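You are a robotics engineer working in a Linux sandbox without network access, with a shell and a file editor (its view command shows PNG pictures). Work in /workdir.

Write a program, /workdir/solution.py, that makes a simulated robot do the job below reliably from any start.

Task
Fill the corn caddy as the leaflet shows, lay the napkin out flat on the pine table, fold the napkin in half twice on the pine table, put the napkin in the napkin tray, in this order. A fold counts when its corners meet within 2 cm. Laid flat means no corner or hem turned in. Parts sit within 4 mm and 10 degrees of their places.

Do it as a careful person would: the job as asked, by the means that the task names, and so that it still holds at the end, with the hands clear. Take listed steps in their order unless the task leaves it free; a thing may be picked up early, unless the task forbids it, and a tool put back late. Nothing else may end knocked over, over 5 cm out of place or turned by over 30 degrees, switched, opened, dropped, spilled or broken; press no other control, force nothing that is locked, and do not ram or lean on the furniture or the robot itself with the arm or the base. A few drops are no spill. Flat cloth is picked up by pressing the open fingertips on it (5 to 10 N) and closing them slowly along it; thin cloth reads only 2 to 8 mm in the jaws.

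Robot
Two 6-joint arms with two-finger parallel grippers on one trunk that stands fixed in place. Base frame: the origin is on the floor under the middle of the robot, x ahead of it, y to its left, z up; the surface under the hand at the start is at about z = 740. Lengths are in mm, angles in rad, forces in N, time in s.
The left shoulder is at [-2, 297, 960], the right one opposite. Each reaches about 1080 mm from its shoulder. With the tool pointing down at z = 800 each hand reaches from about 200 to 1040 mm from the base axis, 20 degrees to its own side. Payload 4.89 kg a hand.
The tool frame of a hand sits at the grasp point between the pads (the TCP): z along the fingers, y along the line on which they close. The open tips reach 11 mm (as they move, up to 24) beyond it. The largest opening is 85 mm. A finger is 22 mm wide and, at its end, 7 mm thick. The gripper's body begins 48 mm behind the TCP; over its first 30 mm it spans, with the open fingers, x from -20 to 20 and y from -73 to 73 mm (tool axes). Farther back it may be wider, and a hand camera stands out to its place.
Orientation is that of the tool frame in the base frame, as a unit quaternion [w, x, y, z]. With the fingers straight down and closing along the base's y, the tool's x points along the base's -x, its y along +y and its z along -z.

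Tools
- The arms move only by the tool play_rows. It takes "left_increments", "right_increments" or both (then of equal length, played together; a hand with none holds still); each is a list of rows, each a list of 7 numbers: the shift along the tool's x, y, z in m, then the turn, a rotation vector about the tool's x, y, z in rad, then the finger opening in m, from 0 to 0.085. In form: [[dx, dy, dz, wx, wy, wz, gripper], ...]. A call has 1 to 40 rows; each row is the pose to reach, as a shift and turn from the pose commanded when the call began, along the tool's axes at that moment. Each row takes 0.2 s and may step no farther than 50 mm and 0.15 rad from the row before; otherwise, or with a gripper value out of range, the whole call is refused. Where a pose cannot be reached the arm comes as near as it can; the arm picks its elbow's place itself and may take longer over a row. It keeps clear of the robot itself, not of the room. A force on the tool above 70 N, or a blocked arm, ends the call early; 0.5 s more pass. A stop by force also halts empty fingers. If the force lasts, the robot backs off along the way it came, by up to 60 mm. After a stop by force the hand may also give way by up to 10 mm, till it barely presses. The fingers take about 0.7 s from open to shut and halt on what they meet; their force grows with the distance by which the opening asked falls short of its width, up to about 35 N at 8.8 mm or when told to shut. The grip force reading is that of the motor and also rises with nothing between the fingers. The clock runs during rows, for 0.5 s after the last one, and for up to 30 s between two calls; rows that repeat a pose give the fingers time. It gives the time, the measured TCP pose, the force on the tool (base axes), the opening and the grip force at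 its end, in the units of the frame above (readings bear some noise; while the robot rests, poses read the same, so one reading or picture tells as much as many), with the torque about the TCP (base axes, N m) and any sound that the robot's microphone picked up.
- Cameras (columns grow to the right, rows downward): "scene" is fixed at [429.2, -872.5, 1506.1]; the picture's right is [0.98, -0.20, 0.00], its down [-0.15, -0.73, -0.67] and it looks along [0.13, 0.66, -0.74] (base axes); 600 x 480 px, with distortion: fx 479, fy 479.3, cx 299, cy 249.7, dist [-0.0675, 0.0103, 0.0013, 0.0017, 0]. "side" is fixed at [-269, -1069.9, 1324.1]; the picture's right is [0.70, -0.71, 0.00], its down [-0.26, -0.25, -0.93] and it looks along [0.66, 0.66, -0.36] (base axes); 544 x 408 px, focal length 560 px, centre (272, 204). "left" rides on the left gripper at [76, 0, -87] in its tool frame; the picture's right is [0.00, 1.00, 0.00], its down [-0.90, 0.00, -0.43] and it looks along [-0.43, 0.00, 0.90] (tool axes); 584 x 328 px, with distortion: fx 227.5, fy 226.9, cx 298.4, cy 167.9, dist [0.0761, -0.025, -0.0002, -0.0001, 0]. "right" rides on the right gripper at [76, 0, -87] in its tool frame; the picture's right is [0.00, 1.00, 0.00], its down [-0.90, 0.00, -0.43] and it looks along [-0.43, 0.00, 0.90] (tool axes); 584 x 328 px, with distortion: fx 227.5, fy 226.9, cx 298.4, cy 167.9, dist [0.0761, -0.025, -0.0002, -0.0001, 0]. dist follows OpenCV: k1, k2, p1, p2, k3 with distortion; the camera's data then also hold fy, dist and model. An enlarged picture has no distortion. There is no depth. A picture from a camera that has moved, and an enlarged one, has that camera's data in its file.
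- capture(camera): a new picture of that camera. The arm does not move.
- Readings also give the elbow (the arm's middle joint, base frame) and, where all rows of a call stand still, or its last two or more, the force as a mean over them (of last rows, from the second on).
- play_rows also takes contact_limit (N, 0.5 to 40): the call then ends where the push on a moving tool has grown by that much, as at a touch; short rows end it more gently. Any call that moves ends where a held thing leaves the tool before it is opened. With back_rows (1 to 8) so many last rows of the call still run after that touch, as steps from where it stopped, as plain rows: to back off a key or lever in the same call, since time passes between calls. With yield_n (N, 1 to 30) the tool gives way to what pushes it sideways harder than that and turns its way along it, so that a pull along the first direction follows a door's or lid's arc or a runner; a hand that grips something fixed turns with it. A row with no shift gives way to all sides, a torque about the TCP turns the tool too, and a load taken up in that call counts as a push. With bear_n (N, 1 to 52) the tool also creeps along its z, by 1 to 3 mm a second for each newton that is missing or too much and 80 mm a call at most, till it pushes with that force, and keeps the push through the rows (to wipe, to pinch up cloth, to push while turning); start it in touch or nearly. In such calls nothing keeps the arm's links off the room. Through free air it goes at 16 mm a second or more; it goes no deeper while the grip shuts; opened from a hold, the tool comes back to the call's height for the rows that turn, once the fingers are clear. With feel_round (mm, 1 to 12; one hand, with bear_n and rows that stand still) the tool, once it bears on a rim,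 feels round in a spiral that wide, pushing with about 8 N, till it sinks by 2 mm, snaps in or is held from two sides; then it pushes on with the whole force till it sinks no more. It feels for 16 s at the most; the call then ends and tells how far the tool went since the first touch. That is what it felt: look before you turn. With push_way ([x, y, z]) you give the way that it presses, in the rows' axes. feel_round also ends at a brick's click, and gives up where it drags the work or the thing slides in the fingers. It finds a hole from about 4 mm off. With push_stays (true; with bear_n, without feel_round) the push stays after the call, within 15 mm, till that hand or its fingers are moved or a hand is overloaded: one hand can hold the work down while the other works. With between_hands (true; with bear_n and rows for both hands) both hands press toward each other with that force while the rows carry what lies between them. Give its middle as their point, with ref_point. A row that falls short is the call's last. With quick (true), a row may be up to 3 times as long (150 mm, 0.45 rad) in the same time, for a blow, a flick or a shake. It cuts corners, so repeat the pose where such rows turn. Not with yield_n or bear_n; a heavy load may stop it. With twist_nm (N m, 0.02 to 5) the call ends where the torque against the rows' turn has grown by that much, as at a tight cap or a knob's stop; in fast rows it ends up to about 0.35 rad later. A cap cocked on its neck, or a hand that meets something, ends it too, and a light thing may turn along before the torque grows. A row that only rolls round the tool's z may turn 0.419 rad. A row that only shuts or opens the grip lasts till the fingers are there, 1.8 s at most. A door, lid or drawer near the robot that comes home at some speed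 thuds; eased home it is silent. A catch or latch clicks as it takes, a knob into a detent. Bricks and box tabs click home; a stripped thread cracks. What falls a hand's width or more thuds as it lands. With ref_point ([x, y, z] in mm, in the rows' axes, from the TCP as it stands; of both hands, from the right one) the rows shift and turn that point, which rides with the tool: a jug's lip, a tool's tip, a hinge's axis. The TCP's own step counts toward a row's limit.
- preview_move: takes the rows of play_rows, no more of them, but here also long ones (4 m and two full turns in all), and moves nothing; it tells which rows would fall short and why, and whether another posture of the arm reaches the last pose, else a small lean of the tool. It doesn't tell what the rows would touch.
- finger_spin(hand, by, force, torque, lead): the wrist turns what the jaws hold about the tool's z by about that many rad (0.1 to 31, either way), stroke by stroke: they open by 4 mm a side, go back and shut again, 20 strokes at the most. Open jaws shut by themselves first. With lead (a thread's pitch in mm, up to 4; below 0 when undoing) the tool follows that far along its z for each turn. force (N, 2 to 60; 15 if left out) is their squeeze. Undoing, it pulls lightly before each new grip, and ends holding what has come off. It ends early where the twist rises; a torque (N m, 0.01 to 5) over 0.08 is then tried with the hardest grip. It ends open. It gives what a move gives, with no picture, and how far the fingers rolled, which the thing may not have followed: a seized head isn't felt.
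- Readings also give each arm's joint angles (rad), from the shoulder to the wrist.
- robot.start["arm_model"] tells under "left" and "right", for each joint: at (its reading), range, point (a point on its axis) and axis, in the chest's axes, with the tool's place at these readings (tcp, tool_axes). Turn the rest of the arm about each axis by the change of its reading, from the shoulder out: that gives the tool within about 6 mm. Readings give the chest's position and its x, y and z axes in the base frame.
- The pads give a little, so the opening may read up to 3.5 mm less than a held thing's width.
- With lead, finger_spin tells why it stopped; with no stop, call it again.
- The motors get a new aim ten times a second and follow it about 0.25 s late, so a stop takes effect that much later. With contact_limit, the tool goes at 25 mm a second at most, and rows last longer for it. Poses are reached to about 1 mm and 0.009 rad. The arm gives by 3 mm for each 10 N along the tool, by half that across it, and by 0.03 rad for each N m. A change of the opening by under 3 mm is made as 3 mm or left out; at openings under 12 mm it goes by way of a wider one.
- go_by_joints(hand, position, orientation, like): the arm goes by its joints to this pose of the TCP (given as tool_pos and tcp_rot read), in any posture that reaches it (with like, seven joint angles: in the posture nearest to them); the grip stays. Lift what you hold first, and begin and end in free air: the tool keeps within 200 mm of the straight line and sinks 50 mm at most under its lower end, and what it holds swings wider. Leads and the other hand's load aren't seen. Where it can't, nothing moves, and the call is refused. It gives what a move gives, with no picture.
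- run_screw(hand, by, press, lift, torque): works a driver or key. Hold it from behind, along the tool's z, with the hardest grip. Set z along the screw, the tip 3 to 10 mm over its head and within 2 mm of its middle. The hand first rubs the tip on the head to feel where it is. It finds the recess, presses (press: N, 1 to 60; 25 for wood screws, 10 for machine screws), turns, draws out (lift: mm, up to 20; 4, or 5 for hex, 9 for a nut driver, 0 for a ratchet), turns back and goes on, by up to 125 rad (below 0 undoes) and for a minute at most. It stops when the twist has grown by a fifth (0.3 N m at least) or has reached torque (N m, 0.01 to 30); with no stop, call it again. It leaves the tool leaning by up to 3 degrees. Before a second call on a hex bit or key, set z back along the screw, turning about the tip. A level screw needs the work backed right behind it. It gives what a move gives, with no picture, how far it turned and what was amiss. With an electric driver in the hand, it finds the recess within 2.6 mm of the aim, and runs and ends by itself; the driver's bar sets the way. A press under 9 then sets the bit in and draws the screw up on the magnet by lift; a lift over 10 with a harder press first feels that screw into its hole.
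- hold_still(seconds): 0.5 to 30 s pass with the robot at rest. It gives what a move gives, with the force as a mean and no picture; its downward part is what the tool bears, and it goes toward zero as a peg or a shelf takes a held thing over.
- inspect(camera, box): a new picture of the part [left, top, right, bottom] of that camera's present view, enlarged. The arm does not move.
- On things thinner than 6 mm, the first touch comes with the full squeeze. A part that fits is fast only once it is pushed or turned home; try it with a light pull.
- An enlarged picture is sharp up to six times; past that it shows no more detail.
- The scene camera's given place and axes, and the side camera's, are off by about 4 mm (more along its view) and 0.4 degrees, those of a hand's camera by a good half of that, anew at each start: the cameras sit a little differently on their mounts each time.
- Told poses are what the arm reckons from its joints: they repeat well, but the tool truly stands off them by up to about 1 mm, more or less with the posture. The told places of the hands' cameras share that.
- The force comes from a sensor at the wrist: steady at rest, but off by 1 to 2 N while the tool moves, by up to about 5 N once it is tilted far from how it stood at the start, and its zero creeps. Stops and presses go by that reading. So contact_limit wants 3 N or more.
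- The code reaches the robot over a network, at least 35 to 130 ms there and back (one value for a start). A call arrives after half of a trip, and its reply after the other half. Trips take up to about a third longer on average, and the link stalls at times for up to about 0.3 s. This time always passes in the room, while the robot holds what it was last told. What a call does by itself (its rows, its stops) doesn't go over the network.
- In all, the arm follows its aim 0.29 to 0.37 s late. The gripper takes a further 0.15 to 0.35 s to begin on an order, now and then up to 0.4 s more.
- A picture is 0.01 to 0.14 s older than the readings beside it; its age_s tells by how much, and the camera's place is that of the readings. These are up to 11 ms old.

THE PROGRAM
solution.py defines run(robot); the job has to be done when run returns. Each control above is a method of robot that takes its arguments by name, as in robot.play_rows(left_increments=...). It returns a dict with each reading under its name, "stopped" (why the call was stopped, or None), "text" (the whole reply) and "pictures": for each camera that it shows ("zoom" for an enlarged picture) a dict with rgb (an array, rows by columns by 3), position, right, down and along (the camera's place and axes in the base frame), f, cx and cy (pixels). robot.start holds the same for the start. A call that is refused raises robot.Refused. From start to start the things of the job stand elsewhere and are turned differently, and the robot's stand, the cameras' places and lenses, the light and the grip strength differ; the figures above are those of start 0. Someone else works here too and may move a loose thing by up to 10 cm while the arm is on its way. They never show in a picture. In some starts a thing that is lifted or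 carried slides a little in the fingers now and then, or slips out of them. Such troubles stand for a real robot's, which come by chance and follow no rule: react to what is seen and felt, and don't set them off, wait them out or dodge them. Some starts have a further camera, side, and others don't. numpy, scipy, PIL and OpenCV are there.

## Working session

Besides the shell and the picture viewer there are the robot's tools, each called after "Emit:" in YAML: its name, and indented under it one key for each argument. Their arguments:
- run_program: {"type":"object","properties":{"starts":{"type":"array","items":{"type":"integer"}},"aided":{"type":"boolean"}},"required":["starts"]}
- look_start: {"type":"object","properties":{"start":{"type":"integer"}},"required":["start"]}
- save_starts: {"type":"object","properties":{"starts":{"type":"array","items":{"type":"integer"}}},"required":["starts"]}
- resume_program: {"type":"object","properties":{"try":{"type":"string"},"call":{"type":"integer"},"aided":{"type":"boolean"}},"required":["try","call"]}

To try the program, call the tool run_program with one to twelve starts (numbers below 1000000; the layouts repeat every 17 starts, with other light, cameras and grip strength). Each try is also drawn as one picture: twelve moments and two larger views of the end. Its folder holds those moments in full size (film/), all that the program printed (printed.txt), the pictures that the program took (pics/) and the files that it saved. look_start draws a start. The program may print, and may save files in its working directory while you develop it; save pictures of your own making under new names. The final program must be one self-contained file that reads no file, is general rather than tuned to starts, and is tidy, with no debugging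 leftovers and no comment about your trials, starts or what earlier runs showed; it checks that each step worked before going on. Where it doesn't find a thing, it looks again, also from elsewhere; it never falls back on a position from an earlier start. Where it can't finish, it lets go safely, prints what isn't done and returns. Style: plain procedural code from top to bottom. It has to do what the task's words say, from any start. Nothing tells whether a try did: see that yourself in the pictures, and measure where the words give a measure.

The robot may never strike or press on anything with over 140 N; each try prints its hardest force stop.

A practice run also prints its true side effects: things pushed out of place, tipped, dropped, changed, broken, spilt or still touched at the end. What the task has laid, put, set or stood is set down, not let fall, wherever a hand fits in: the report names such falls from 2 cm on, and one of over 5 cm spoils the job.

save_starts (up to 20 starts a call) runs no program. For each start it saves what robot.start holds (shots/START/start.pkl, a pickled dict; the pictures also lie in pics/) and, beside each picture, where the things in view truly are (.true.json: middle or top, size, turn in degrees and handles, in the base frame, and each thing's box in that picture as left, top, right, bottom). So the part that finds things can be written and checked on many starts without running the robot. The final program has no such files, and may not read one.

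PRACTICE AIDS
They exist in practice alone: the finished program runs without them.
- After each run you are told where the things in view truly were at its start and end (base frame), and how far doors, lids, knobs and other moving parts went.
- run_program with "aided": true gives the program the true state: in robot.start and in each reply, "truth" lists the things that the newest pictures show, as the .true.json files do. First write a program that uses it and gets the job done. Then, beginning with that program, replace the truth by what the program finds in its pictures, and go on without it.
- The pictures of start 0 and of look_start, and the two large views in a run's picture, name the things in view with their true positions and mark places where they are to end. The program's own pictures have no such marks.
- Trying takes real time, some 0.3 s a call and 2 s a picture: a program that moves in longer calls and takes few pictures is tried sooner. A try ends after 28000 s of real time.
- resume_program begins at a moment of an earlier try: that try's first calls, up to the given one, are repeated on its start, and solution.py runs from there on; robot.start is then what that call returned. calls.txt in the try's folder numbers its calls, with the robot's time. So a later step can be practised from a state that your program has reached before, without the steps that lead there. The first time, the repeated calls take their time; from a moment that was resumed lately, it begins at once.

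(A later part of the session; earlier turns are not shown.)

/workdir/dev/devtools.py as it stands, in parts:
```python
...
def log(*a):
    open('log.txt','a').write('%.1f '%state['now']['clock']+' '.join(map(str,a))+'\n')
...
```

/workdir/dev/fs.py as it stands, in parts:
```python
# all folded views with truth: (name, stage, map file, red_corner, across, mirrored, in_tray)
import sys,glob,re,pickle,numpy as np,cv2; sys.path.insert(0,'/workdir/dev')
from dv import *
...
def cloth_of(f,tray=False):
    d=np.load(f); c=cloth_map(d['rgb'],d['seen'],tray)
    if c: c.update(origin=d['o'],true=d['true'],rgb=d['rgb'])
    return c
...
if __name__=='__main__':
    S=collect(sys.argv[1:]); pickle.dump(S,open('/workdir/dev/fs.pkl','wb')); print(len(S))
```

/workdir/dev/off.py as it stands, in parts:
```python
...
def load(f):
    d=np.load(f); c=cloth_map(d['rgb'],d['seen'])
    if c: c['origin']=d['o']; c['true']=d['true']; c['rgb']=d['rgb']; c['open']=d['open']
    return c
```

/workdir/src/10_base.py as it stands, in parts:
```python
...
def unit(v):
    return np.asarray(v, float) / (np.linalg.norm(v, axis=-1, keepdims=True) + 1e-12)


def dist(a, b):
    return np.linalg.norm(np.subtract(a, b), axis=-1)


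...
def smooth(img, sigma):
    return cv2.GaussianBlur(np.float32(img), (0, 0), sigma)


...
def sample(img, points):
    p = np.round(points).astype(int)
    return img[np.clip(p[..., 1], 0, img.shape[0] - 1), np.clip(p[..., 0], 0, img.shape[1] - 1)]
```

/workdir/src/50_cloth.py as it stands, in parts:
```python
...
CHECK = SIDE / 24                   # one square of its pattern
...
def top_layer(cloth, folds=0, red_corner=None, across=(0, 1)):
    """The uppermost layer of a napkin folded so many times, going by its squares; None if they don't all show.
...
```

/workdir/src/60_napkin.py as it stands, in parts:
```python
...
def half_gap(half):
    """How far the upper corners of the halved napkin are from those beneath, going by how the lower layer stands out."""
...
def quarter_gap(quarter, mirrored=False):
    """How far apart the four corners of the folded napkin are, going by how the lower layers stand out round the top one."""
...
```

View /workdir/v/m.png

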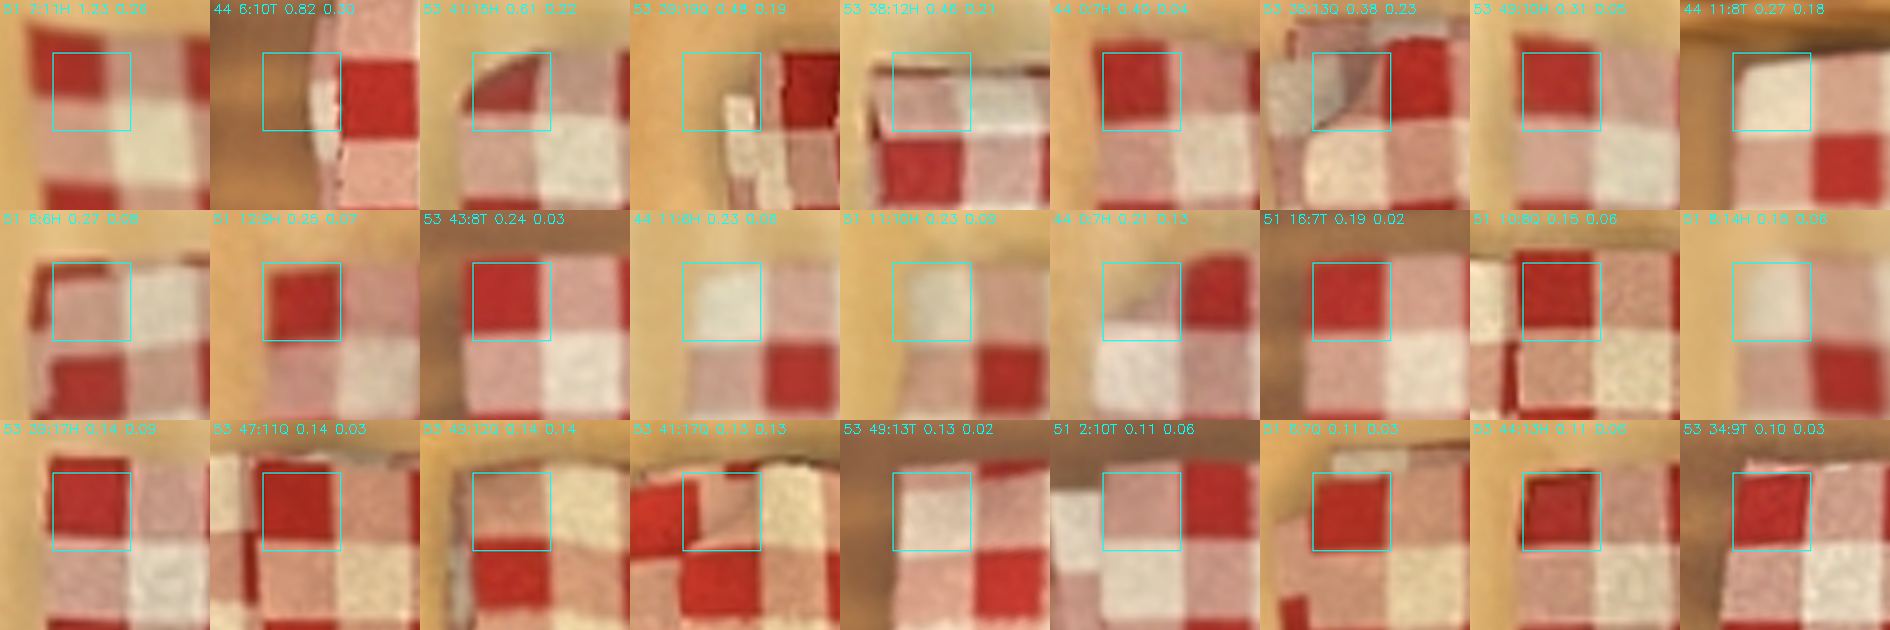

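```bash
cd /workdir; cat > dev/t14.py <<'E'
import sys; sys.path.insert(0,'/workdir/dev')
from fs import *
S=pickle.load(open('/workdir/dev/fs.pkl','rb')); R=[]
for name,folds,f,rc,across,mir,tray in S:
    c=cloth_of(f,tray); t=top_layer(c,folds,rc,across)
    if not t: print(name,'none'); continue
    rim=t['rim']; k=c['true']; L=np.log(smooth(c['rgb'],0.6)+4)
    ends=[(0,1),(-1,-1)] if folds==1 else [(-1,-1)] if mir else [(0,1)]
    for i,d in ends:
        P=rim[0,i]; e1=unit(rim[0,i+3*d]-P); e2=unit((rim[3,-4] if i==0 else rim[1,3])-P)
        s=np.linspace(.25,.8,12)[:,None]; w=np.linspace(-1,1,9)*np.minimum(s-.15,.85-s)*.7
        uv=np.dstack([s+w,s-w])
        at=lambda uv:ndimage.map_coordinates(L[...,0],(P-c['origin']+CHECK*uv@np.array([e1,e2]))[...,::-1].transpose(2,0,1),order=1)
        prof=at(uv).mean(1)
        dip=(np.minimum(np.maximum.accumulate(prof),np.maximum.accumulate(prof[::-1])[::-1])-prof).max()
        col=lambda uv:np.median(sample(L,P-c['origin']+CHECK*uv@np.array([e1,e2])).reshape(-1,3),0)
        ch=lambda x:np.array([x[0]-x[1],x[2]-x[1]])
        o,ref=ch(col(uv[:3])),ch(col(uv[3:9]+2))
        R.append((name[1:].replace('_start',' ')+'HQT'[folds-1+tray],i,round(float(dip),3),round(float(dist(o,ref)/(ref[0]+.2)),2),ref.round(2)))
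for r in sorted(R,key=lambda r:-r[2])[:10]: print(*r)
print()
for r in sorted(R,key=lambda r:-r[3])[:14]: print(*r)
E
python3 dev/t14.py
```

```text
53 35:13Q 0 0.201 0.4 [ 0.35 -0.2 ]
53 39:19Q 0 0.147 0.42 [ 0.32 -0.23]
53 41:15H -1 0.147 0.5 [ 1.13 -0.21]
53 41:17Q 0 0.12 0.1 [ 0.29 -0.27]
44 0:7H -1 0.113 0.41 [ 0.27 -0.12]
44 0:7H 0 0.038 0.04 [ 1.22 -0.2 ]
51 16:5H -1 0.036 0.04 [ 0.12 -0.16]
51 16:5H 0 0.035 0.04 [ 0.35 -0.22]
51 0:10H -1 0.031 0.06 [ 0.08 -0.1 ]
51 0:10H 0 0.03 0.07 [ 0.31 -0.17]

44 6:10T -1 0.011 0.55 [ 0.29 -0.18]
53 41:15H -1 0.147 0.5 [ 1.13 -0.21]
53 38:12H -1 0.005 0.44 [ 0.21 -0.12]
53 39:19Q 0 0.147 0.42 [ 0.32 -0.23]
44 0:7H -1 0.113 0.41 [ 0.27 -0.12]
53 35:13Q 0 0.201 0.4 [ 0.35 -0.2 ]
44 11:6H -1 0.0 0.31 [ 0.05 -0.14]
53 49:13T -1 0.005 0.26 [ 0.1  -0.14]
51 6:6H -1 0.002 0.23 [ 0.26 -0.17]
51 11:10H 0 0.0 0.21 [ 0.08 -0.18]
51 12:9H 0 0.0 0.18 [ 1.22 -0.17]
53 43:5H -1 0.006 0.18 [ 0.03 -0.11]
44 11:8T -1 0.0 0.17 [ 0.07 -0.15]
51 8:14H -1 0.0 0.17 [ 0.08 -0.14]
```

```bash
cd /workdir; cat > dev/t15.py <<'E'
import sys; sys.path.insert(0,'/workdir/dev')
from fs import *
S=pickle.load(open('/workdir/dev/fs.pkl','rb')); R=[]
for name,folds,f,rc,across,mir,tray in S:
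    c=cloth_of(f,tray); t=top_layer(c,folds,rc,across); k=c['true']
    if folds==2:
        tr=max(dist(a,b) for a in k for b in k); t2=max(dist(a[:2],b[:2]) for a in k for b in k)
        e=t['excess'][[0,3,2,1],::-1] if mir else t['excess']
        print('%-14s %s true %3.0f/%3.0f est %2.0f  beyond %2.0f min %3.0f | hem3 %3.0f fold1 %3.0f side0 %3.0f side2 %3.0f'%(name[1:].replace('_start',' '),'QT'[tray],tr,t2,quarter_gap(t,mir),t['beyond'],e.min(),e[3,19:22].max(),e[1,3:6].mean(),e[0,3:6].max(),e[2,19:22].max()), 'fold',e[1,1::4].round().astype(int),'hem',e[3,1::4].round().astype(int))
    else:
        d=min(max(dist(k[i],k[j]) for i,j in p) for p in(((0,1),(2,3)),((1,2),(3,0))))
        R.append('%s true %.0f est %.0f b %.0f'%(name[1:].replace('_start',' '),d,half_gap(t),t['beyond']))
print('; '.join(R))
E
python3 dev/t15.py
```

```text
44 11:7        Q true  14/ 14 est 16  beyond  8 min  -7 | hem3   4 fold1   2 side0   9 side2   3 fold [1 2 2 3 3 3] hem [1 4 4 4 3 2]
44 11:8        T true  13/ 13 est 13  beyond  4 min -10 | hem3   2 fold1   4 side0   1 side2   4 fold [3 3 4 5 5 2] hem [3 4 3 2 1 1]
44 6:9         Q true   7/  6 est 10  beyond  8 min  -6 | hem3   3 fold1  -2 side0   7 side2   2 fold [-2 -2 -2 -2 -4 -5] hem [3 6 6 5 4 3]
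44 6:10        T true   7/  7 est 26  beyond 16 min -14 | hem3 -10 fold1  10 side0  14 side2  -9 fold [ 8 10 11 12 13 10] hem [-11 -10 -10 -10 -10 -10]
51 0:11        Q true  25/ 24 est 26  beyond 22 min -13 | hem3  21 fold1 -11 side0   4 side2  10 fold [-12 -12 -13 -11  -9  -7] hem [ 9 10 14 16 18 15]
51 10:8        Q true  19/ 19 est 21  beyond 20 min -14 | hem3  20 fold1 -13 side0   3 side2   1 fold [-12 -12 -12 -11 -12 -11] hem [ 7 18 19 20 19 18]
51 10:9        T true  26/ 26 est 18  beyond  7 min  -2 | hem3   4 fold1   5 side0   3 side2   4 fold [4 5 6 6 6 7] hem [1 1 1 1 2 2]
51 11:11       Q true   8/  8 est  9  beyond  4 min  -5 | hem3   2 fold1   1 side0   1 side2   5 fold [1 1 1 2 2 1] hem [2 1 1 1 1 2]
51 11:12       T true  25/ 25 est 12  beyond  7 min -13 | hem3  -1 fold1   5 side0   2 side2  -7 fold [4 5 7 8 8 7] hem [-9 -6 -5 -4 -3 -1]
51 12:10       Q true   6/  3 est  6  beyond  9 min  -4 | hem3   4 fold1  -2 side0   1 side2   3 fold [-1 -1  1  1  1 -1] hem [1 2 2 2 4 4]
51 12:11       T true   8/  8 est 11  beyond  9 min  -4 | hem3   9 fold1  -3 side0   2 side2   4 fold [-2 -3 -3 -3 -3 -2] hem [-1  4  5  7  8  9]
51 13:6        Q true  14/ 13 est 11  beyond 13 min  -9 | hem3  10 fold1  -8 side0   4 side2   1 fold [-9 -8 -6 -6 -5 -7] hem [ 6 11 12 13 14  2]
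51 13:7        T true  15/ 15 est 14  beyond  7 min  -2 | hem3   3 fold1   3 side0   4 side2   3 fold [ 4  3  2 -1  1  1] hem [2 4 3 3 3 2]
51 14:7        Q true  15/ 15 est 15  beyond 15 min -10 | hem3  13 fold1  -6 side0   3 side2   3 fold [-7 -7 -6 -7 -5 -8] hem [ 6  7  9 11 13 13]
51 16:6        Q true   6/  6 est  7  beyond  7 min  -6 | hem3   6 fold1  -5 side0   2 side2   1 fold [-5 -6 -6 -6 -4 -5] hem [6 7 7 7 7 6]
51 16:7        T true   7/  7 est 14  beyond  6 min  -3 | hem3   3 fold1   3 side0   3 side2   5 fold [2 3 2 1 2 2] hem [3 4 4 3 4 3]
51 2:9         Q true  14/ 10 est  8  beyond  5 min  -5 | hem3   5 fold1  -4 side0   3 side2   2 fold [-4 -5 -3 -4 -3 -3] hem [1 2 2 1 2 2]
51 2:10        T true  19/ 16 est 12  beyond  5 min  -8 | hem3   6 fold1  -7 side0   3 side2   6 fold [-8 -7 -6 -6 -4 -2] hem [3 2 2 2 3 2]
51 6:7         Q true  19/ 19 est 16  beyond  8 min  -3 | hem3   7 fold1   2 side0   6 side2   1 fold [ 1  2  2  1 -1 -1] hem [2 3 3 4 3 7]
51 6:8         T true  20/ 20 est 18  beyond 10 min  -3 | hem3   9 fold1   1 side0   8 side2   3 fold [ 1  1  2 -1 -1 -2] hem [4 3 4 6 6 9]
51 7:12        Q true  36/ 36 est 23  beyond 23 min -23 | hem3   5 fold1 -10 side0  23 side2  -2 fold [ -9 -10  -9 -11 -13 -12] hem [ 1 13 15 12  5  5]
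51 8:15        Q true  16/ 12 est 13  beyond 12 min  -8 | hem3  11 fold1  -7 side0   6 side2   1 fold [-6 -7 -7 -8 -8 -8] hem [ 4 12 13 12 11 11]
51 8:16        T true  19/ 14 est 16  beyond 12 min  -9 | hem3  10 fold1  -7 side0   9 side2   2 fold [-6 -7 -7 -7 -5 -6] hem [ 3 11 12 12 11 10]
53 34:8        Q true  10/  6 est  8  beyond  5 min  -4 | hem3   5 fold1  -2 side0   4 side2   1 fold [-1 -2 -2 -3 -1 -1] hem [1 2 3 4 5 5]
53 34:9        T true   6/  6 est 10  beyond  6 min  -1 | hem3   3 fold1   1 side0   3 side2   2 fold [2 1 2 1 2 1] hem [2 4 3 3 3 3]
53 35:13       Q true  30/ 28 est 10  beyond  8 min  -6 | hem3   5 fold1  -4 side0   9 side2  -1 fold [-4 -4 -4 -3 -3 -4] hem [1 2 2 2 2 3]
53 35:14       T true  18/ 18 est 20  beyond 13 min  -2 | hem3  11 fold1  -1 side0   3 side2  13 fold [-2 -1 -1 -1  2  2] hem [ 2  4  4  4  8 11]
53 37:8        Q true   9/  7 est 10  beyond  6 min  -4 | hem3   2 fold1   2 side0   3 side2   1 fold [ 1  2  2  1  1 -1] hem [2 3 2 2 2 2]
53 37:9        T true  13/ 13 est 10  beyond  7 min  -4 | hem3   5 fold1  -2 side0   4 side2   4 fold [-2 -2 -2 -2 -1 -1] hem [1 1 1 2 1 3]
53 38:7        Q true  24/ 24 est 17  beyond 14 min  -8 | hem3   5 fold1  -3 side0  14 side2   1 fold [-4 -3 -4 -3 -1 -2] hem [1 2 1 2 3 2]
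53 38:14       Q true   7/  7 est 10  beyond  6 min  -4 | hem3   2 fold1   2 side0   3 side2   1 fold [3 2 1 2 2 1] hem [2 3 3 2 2 2]
53 38:15       T true   8/  8 est 16  beyond  5 min  -3 | hem3   5 fold1   2 side0   4 side2   5 fold [1 2 2 2 2 2] hem [4 3 3 3 3 4]
53 39:8        Q true 211/210 est 16  beyond  9 min  -9 | hem3   9 fold1  -7 side0   4 side2   8 fold [-8 -7 -7 -3 -4 -4] hem [3 4 6 8 9 9]
53 39:19       Q true  26/ 25 est 32  beyond 18 min -19 | hem3  -8 fold1  15 side0   2 side2   1 fold [11 16 16 16 17 18] hem [-18 -16 -13 -10 -10  -8]
53 41:17       Q true  30/ 30 est 12  beyond 11 min  -5 | hem3  11 fold1  -2 side0   3 side2  -1 fold [-2 -2 -4 -4 -4 -2] hem [ 4  5  7  8  8 11]
53 41:18       T true  31/ 31 est 17  beyond 13 min -38 | hem3   6 fold1 -38 side0   1 side2  14 fold [-37 -38 -31 -15  -5  -4] hem [1 2 1 2 3 6]
53 43:7        Q true  13/ 11 est  8  beyond  8 min  -9 | hem3   7 fold1  -7 side0   3 side2   1 fold [-8 -7 -5 -5 -4  3] hem [4 7 8 8 8 7]
53 43:8        T true  14/ 13 est  7  beyond  4 min  -5 | hem3   3 fold1  -1 side0   3 side2   3 fold [ 1 -1  3 -1  1  2] hem [1 3 4 4 4 2]
53 45:9        Q true  13/ 13 est 14  beyond  5 min  -3 | hem3   6 fold1   2 side0   5 side2   2 fold [1 2 3 3 1 2] hem [3 4 5 6 6 6]
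53 45:10       T true   5/  5 est  7  beyond  4 min  -4 | hem3   2 fold1   0 side0   2 side2   2 fold [1 1 1 2 2 1] hem [2 3 4 4 3 2]
53 47:11       Q true 205/205 est 22  beyond 19 min -11 | hem3  20 fold1 -10 side0   5 side2   2 fold [-11 -11 -11 -10 -11  -8] hem [ 6 14 15 17 18 19]
53 49:12       Q true   8/  7 est  6  beyond  9 min  -4 | hem3   6 fold1  -3 side0   2 side2  -1 fold [-4 -2 -2 -2 -3  1] hem [4 5 4 5 5 5]
53 49:13       T true  14/  6 est 11  beyond  4 min  -1 | hem3   1 fold1   1 side0   4 side2   3 fold [2 1 1 1 2 1] hem [ 1  1  1  2  1 -1]
44 0:7 true 15 est 5 b 5; 44 11:6 true 3 est 5 b 5; 44 6:8 true 7 est 3 b 4; 51 0:10 true 7 est 4 b 4; 51 10:7 true 8 est 5 b 5; 51 11:10 true 6 est 5 b 4; 51 12:9 true 4 est 2 b 3; 51 13:5 true 4 est 4 b 4; 51 14:6 true 2 est 0 b 3; 51 16:5 true 6 est 5 b 5; 51 2:8 true 5 est 6 b 5; 51 6:6 true 5 est 5 b 5; 51 7:11 true 38 est 13 b 7; 51 8:14 true 6 est 6 b 6; 53 34:6 true 2 est 6 b 5; 53 35:11 true 24 est 6 b 9; 53 37:6 true 7 est 5 b 4; 53 38:5 true 11 est 7 b 12; 53 38:12 true 19 est 5 b 5; 53 39:6 true 4 est 5 b 5; 53 39:17 true 12 est 5 b 10; 53 41:8 true 16 est 12 b 15; 53 41:15 true 17 est 4 b 7; 53 43:5 true 6 est 5 b 6; 53 44:13 true 9 est 5 b 9; 53 45:8 true 3 est 0 b 3; 53 47:8 true 15 est 8 b 7; 53 49:10 true 13 est 2 b 4
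```

```bash
cd /workdir; for d in runs/044_start* runs/051_start* runs/053_start*; do echo -n "${d#runs/}: "; awk '/TURN/{f="t"} /FOLD2/{f="F"} /TRAY/{f="y"} / faces /{printf "%s%s%s ", f,$4,$5}' $d/log.txt; echo; done
```

```text
044_start0: t[1.5,1.5] 
044_start10: 
044_start11: 
044_start12: t[13.7,13.3] t[37.1,36.7] t[85.3,85.3] t[85.3,85.3] 
044_start13: t[85.0,85.0] t[85.0,85.0] 
044_start14: t[5.6,6.8] 
044_start16: t[85.2,85.2] t[85.2,84.8] 
044_start2: t[85.3,85.3] t[85.3,85.3] t[36.8,37.7] 
044_start3: 
044_start6: t[1.5,2.0] t[1.5,1.5] t[1.5,1.5] F[2.0,2.0] y[2.8,2.8] 
044_start7: t[1.6,2.0] t[1.6,2.0] t[1.6,2.0] 
044_start8: t[85.3,84.7] t[85.3,85.3] t[84.7,84.7] t[85.3,85.3] 
051_start0: t[0.0,1.5] t[1.5,2.0] t[1.5,1.5] F[2.0,2.0] 
051_start1: 
051_start10: t[1.6,1.6] t[1.6,0.0] F[1.9,1.9] y[2.5,2.8] 
051_start11: 
051_start12: t[1.4,0.0] t[1.4,1.4] F[2.2,2.2] y[2.9,2.9] 
051_start13: t[1.8,1.8] F[2.1,2.1] y[2.4,2.8] 
051_start14: t[1.6,1.6] F[2.0,2.0] y[2.3,3.2] 
051_start16: t[1.6,1.6] F[2.0,2.0] y[2.4,2.8] 
051_start2: t[1.5,0.0] t[2.4,2.0] t[1.5,1.5] F[2.0,2.0] y[2.4,2.8] 
051_start6: t[1.5,1.5] F[2.0,2.0] y[2.8,2.8] 
051_start7: t[1.6,1.6] t[1.6,0.8] t[1.6,1.6] t[1.6,1.6] F[1.6,2.0] 
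051_start8: t[1.7,0.0] t[1.7,0.0] t[1.7,0.0] t[1.7,1.7] F[2.0,2.0] y[2.4,2.4] 
053_start34: t[1.6,1.6] F[2.0,1.6] y[2.8,2.8] 
053_start35: t[1.6,1.6] t[1.6,1.6] F[2.0,2.0] y[3.2,2.9] t[1.6,1.6] 
053_start37: t[1.6,1.6] t[1.6,1.6] F[1.9,1.9] y[2.7,2.7] 
053_start38: t[1.6,1.6] F[2.0,2.0] t[1.6,1.6] F[2.0,2.0] y[2.4,2.8] 
053_start39: t[1.6,1.6] t[1.6,1.6] F[1.6,1.6] t[1.6,1.6] t[1.6,1.6] F[2.0,2.0] 
053_start41: t[1.6,1.6] t[1.6,2.0] t[1.6,1.6] F[2.0,2.0] y[2.4,2.8] 
053_start43: t[2.0,1.7] F[2.0,2.0] y[2.6,3.3] 
053_start44: t[1.6,1.6] t[2.0,1.6] t[1.6,1.6] t[1.6,2.0] 
053_start45: 
053_start47: t[1.5,1.5] F[1.5,1.5] t[1.5,0.0] t[1.5,0.0] t[1.5,0.0] t[1.5,0.0] 
053_start48: 
053_start49: t[1.7,1.7] t[1.9,1.7] t[1.7,1.7] F[1.9,1.9] y[2.9,3.1] 
```

```bash
cd /workdir; wc -l src/*.py; cat src/50_cloth.py
```

```text
   203 src/10_base.py
   225 src/20_shapes.py
   231 src/30_finding.py
   172 src/35_survey.py
   338 src/40_caddy.py
   163 src/50_cloth.py
   704 src/60_napkin.py
    51 src/70_run.py
  2087 total


# ---------------------------------------------------------------- seeing the napkin

SIDE = 355.0                        # the napkin's side
CHECK = SIDE / 24                   # one square of its pattern


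def cloth_map(rgb, seen, in_tray=False):
    """Finds the red and white napkin in a top map: its mask, red squares, outline and the run of its weave."""
    L = np.log(smooth(rgb, 1.2) + 4)
    bg, rg = L[..., 2] - L[..., 1], L[..., 0] - L[..., 1]
    lit = seen & (L[..., 0] > np.percentile(L[..., 0][seen], 70) - 0.6)
    wood = lit & (bg < np.percentile(bg[lit], 45))
    tint = bg + 1.3 * rg
    tint -= np.median(tint[wood])
    red = seen & (tint > 0.6) & (cv2.morphologyEx(tint, cv2.MORPH_TOPHAT, np.ones((25, 25))) > 0.5)
    peaks = red & (tint == cv2.dilate(tint, disc(7)))
    labels = cv2.connectedComponents(np.uint8(grow(red, 17)))[1]
    votes = np.bincount(labels[peaks], minlength=2)
    if votes.max() < 8:
        return None
    red &= labels == votes.argmax()
    level = np.median(tint[peaks & red])
    bright = L[..., 0] > local_mean(L[..., 0], red, 15) - 0.5
    sure = seen & grow(red, 24) & bright & (tint > 0.24 * level)
    sure = cv2.morphologyEx(np.uint8(sure), cv2.MORPH_OPEN, disc(2)) > 0
    inner = ndimage.binary_fill_holes(~grow(~grow(sure, 10), 11))
    bare = seen & ~grow(sure, 14) & (np.abs(tint) < 0.2) & bright
    hi, lo = local_mean(bg, sure & ~red, 14), local_mean(bg, bare, 14)
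    pale = seen & grow(sure, 17) & bright & (bg > (hi + lo) / 2) & (bg > lo + 0.06)
    sheen = (bg < np.median(bg[sure]) - 0.13) & (tint < 0.4 * level) & in_tray
    mask = ndimage.binary_fill_holes((pale | inner | (sure & (tint > 0.4 * level))) & ~sheen)
    n, labels, stats, _ = cv2.connectedComponentsWithStats(cv2.morphologyEx(np.uint8(mask), cv2.MORPH_OPEN, disc(3)))
    if n < 2:
        return None
    mask = np.uint8(labels == 1 + stats[1:, 4].argmax())
    inside = ~grow(mask == 0, 2)
    shade = np.exp(-rg)
    gy, gx = np.gradient(smooth((shade - local_mean(shade, inside, 15)) * inside, 3.5))
    saddle = (np.gradient(gx, axis=1) - np.gradient(gy, axis=0) + 2j * np.gradient(gx, axis=0)) * ~grow(mask == 0, 7)
    return {'mask': mask, 'red': (tint > 0.62 * level) & (mask > 0), 'outline': outline_of(mask),
            'weave': saddle * saddle / (np.abs(saddle) + 1e-9), 'share': mask.sum() / SIDE ** 2,
            'middle': np.array(ndimage.center_of_mass(mask))[::-1], 'cut': (grow(mask, 3) & ~seen).any()}


def outline_of(mask):
    """The outline at even steps of 2 mm, with the inside on its left."""
    P = max(cv2.findContours(mask, cv2.RETR_EXTERNAL, cv2.CHAIN_APPROX_NONE)[0], key=len)[:, 0].astype(float)
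    if cv2.contourArea(P.astype(np.float32), True) < 0:
        P = P[::-1]
    P = ndimage.gaussian_filter1d(np.vstack([P, P[:1]]), 1.0, axis=0, mode='wrap')
    along = np.r_[0, np.cumsum(dist(P[1:], P[:-1]))]
    at = np.arange(0, along[-1], 2.0)
    return np.c_[np.interp(at, along, P[:, 0]), np.interp(at, along, P[:, 1])]


def hems(cloth):
    """Straight stretches of the outline that run with the weave, best first: (score, one end, other end, fit)."""
    P = cloth['outline']
    along = np.roll(P, -6, 0) - np.roll(P, 6, 0)
    along /= np.linalg.norm(along, axis=1, keepdims=True) + 1e-9
    band = P[:, None] + np.arange(8, 24, 3)[None, :, None] * left_of(along)[:, None]
    weave = ndimage.gaussian_filter1d(sample(cloth['weave'], band).sum(1), 6, mode='wrap')
    skew = np.degrees(np.abs(np.angle(weave * np.exp(-4j * np.arctan2(along[:, 1], along[:, 0]))))) / 4
    good = np.clip((17 - skew) / 8, -1, 1)
    ends = {int(dist(P, v).argmin()) for v in cv2.approxPolyDP(P.astype(np.float32)[:, None], 3, True)[:, 0]}
    found = []
    for i in ends:
        for j in ends:
            length, run = dist(P[i], P[j]), np.arange(i, j + (j < i) * len(P) + 1) % len(P)
            if length < 120 or 2 * len(run) > min(1.13 * length, SIDE + 25):
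                continue
            if (along[run[6:-6]] @ unit(P[j] - P[i])).min() > 0.72:
                fit = good[run[5:-5]].mean()
                found.append((2 * len(run) * fit, P[i], P[j], fit))
    return sorted(found, key=lambda hem: -hem[0])


def tips(cloth):
    """The pointed places of the outline and how pointed they are."""
    round_ = disc(35).astype(np.float32)
    sharp = 1 - sample(cv2.filter2D(np.float32(cloth['mask']), -1, round_ / round_.sum()), cloth['outline'])
    peak = (sharp == ndimage.maximum_filter1d(sharp, 27, mode='wrap')) & (sharp > 0.55)
    return cloth['outline'][peak], sharp[peak]


def red_grid(cloth):
    """The red squares that hang together as one grid: their columns and rows, and their middles."""
    core = cv2.erode(np.uint8(cloth['red']), np.ones((3, 3)))
    _, _, stats, middles = cv2.connectedComponentsWithStats(core, connectivity=4)
    middles = middles[1:][(stats[1:, 4] > 12) & (stats[1:, 4] < 400)]
    if len(middles) < 9:
        return np.zeros((1, 2), int), np.zeros((1, 2))
    u = towards(np.degrees(np.angle(cloth['weave'].sum())) / 4) * 2 * CHECK
    first = int(dist(middles, middles.mean(0)).argmin())
    found, used, todo = {(0, 0): middles[first]}, {first}, [((0, 0), np.array([u, left_of(u)]))]
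    for key, steps in todo:
        for axis, sign in ((0, 1), (0, -1), (1, 1), (1, -1)):
            beside = (key[0] + sign * (axis == 0), key[1] + sign * (axis == 1))
            off = dist(middles, found[key] + sign * steps[axis])
            k = int(off.argmin())
            if beside not in found and k not in used and off[k] <= 9:
                new = steps.copy()
                new[axis] = (steps[axis] + sign * (middles[k] - found[key])) / 2
                found[beside] = middles[k]
                used.add(k)
                todo.append((beside, new))
    keys = np.array(list(found))
    return keys - keys.min(0), np.array(list(found.values()))


def on_cloth(known, seen, wanted):
    """Where the cloth's own points `wanted` lie, going by the nearby points `known` that are `seen`."""
    places = []
    for point in np.reshape(wanted, (-1, 2)):
        r = dist(known, point)
        weight = np.exp((r.min() - r) / 22)[:, None]
        places.append(np.linalg.lstsq(np.c_[np.ones(len(r)), known - point] * weight, seen * weight, rcond=None)[0][0])
    return np.array(places)


def top_layer(cloth, folds=0, red_corner=None, across=(0, 1)):
    """The uppermost layer of a napkin folded so many times, going by its squares; None if they don't all show.

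    Gives its rim side by side, anticlockwise from the side that faces `across`, and how far the whole napkin stands out
    beyond each point of it (below 0 where cloth is missing). One corner of a layer is red: knowing which tells it from those beneath.
    """
    keys, seen = red_grid(cloth)
    extent = keys.max(0) + 1
    count = np.array([[12, 12], [6, 12], [6, 6]][folds])[np.argsort(np.argsort(extent))]
    if (np.abs(extent - count) > (folds > 0)).any():
        return None
    to_checks = np.linalg.lstsq(np.c_[seen, np.ones(len(seen))], 2.0 * keys, rcond=None)[0]
    centring = count - 0.5 - np.percentile(cloth['outline'] @ to_checks[:2] + to_checks[2], [12, 88], axis=0).mean(0)
    odd = np.round(centring) % 2 if red_corner is None else 1.0 * (red_corner @ to_checks[:2] > 0)
    known, size = (2 * (keys + np.round((centring - odd) / 2)) + odd + 0.5) * CHECK, 2 * count * CHECK
    whole = ((known > CHECK) & (known < size - CHECK)).all(1)
    if whole.sum() < 0.9 * (count - 1).prod():
        return None
    s = np.linspace(0, 1, 25)
    edge = np.vstack([np.c_[s, 0 * s], np.c_[0 * s + 1, s], np.c_[s[::-1], 0 * s + 1], np.c_[0 * s, s[::-1]]])
    rim = on_cloth(known[whole], seen[whole], edge * size).reshape(4, -1, 2)
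    rim = np.roll(rim, -np.argmax(rim[:, 12] @ across), 0)
    depth = cv2.distanceTransform(cloth['mask'], cv2.DIST_L2, 5) - cv2.distanceTransform(1 - cloth['mask'], cv2.DIST_L2, 5)
    drawn = cv2.fillPoly(np.ones_like(cloth['mask']), [np.int32(np.round(rim.reshape(-1, 2)))], 0)
    return {'rim': rim + cloth['origin'], 'excess': sample(depth, rim), 'red_corner': np.sign(to_checks[:2] @ (2 * odd - 1)),
            'beyond': sample(cv2.distanceTransform(drawn, cv2.DIST_L2, 5), cloth['outline']).max()}


def box_of(cloth):
    """The corners of the four straight sides that fit the outline."""
    P = cloth['outline']
    box = cv2.boxPoints(cv2.minAreaRect(P.astype(np.float32))).astype(float)
    normals, offsets = [], []
    for a, b in zip(box, np.roll(box, -1, 0)):
        along, off = (P - a) @ unit(b - a), np.abs((P - a) @ left_of(unit(b - a)))
        side = P[(along > 15) & (along < dist(a, b) - 15) & (off < 35)]
        line = cv2.fitLine(np.float32(side if len(side) > 8 else [a, b]), cv2.DIST_HUBER, 0, 0.01, 0.01).ravel()
        normals.append(left_of(line[:2]))
        offsets.append(left_of(line[:2]) @ line[2:])
    return np.array([np.linalg.lstsq(np.array([normals[k - 1], normals[k]]), [offsets[k - 1], offsets[k]], rcond=None)[0]
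                     for k in range(4)])
```

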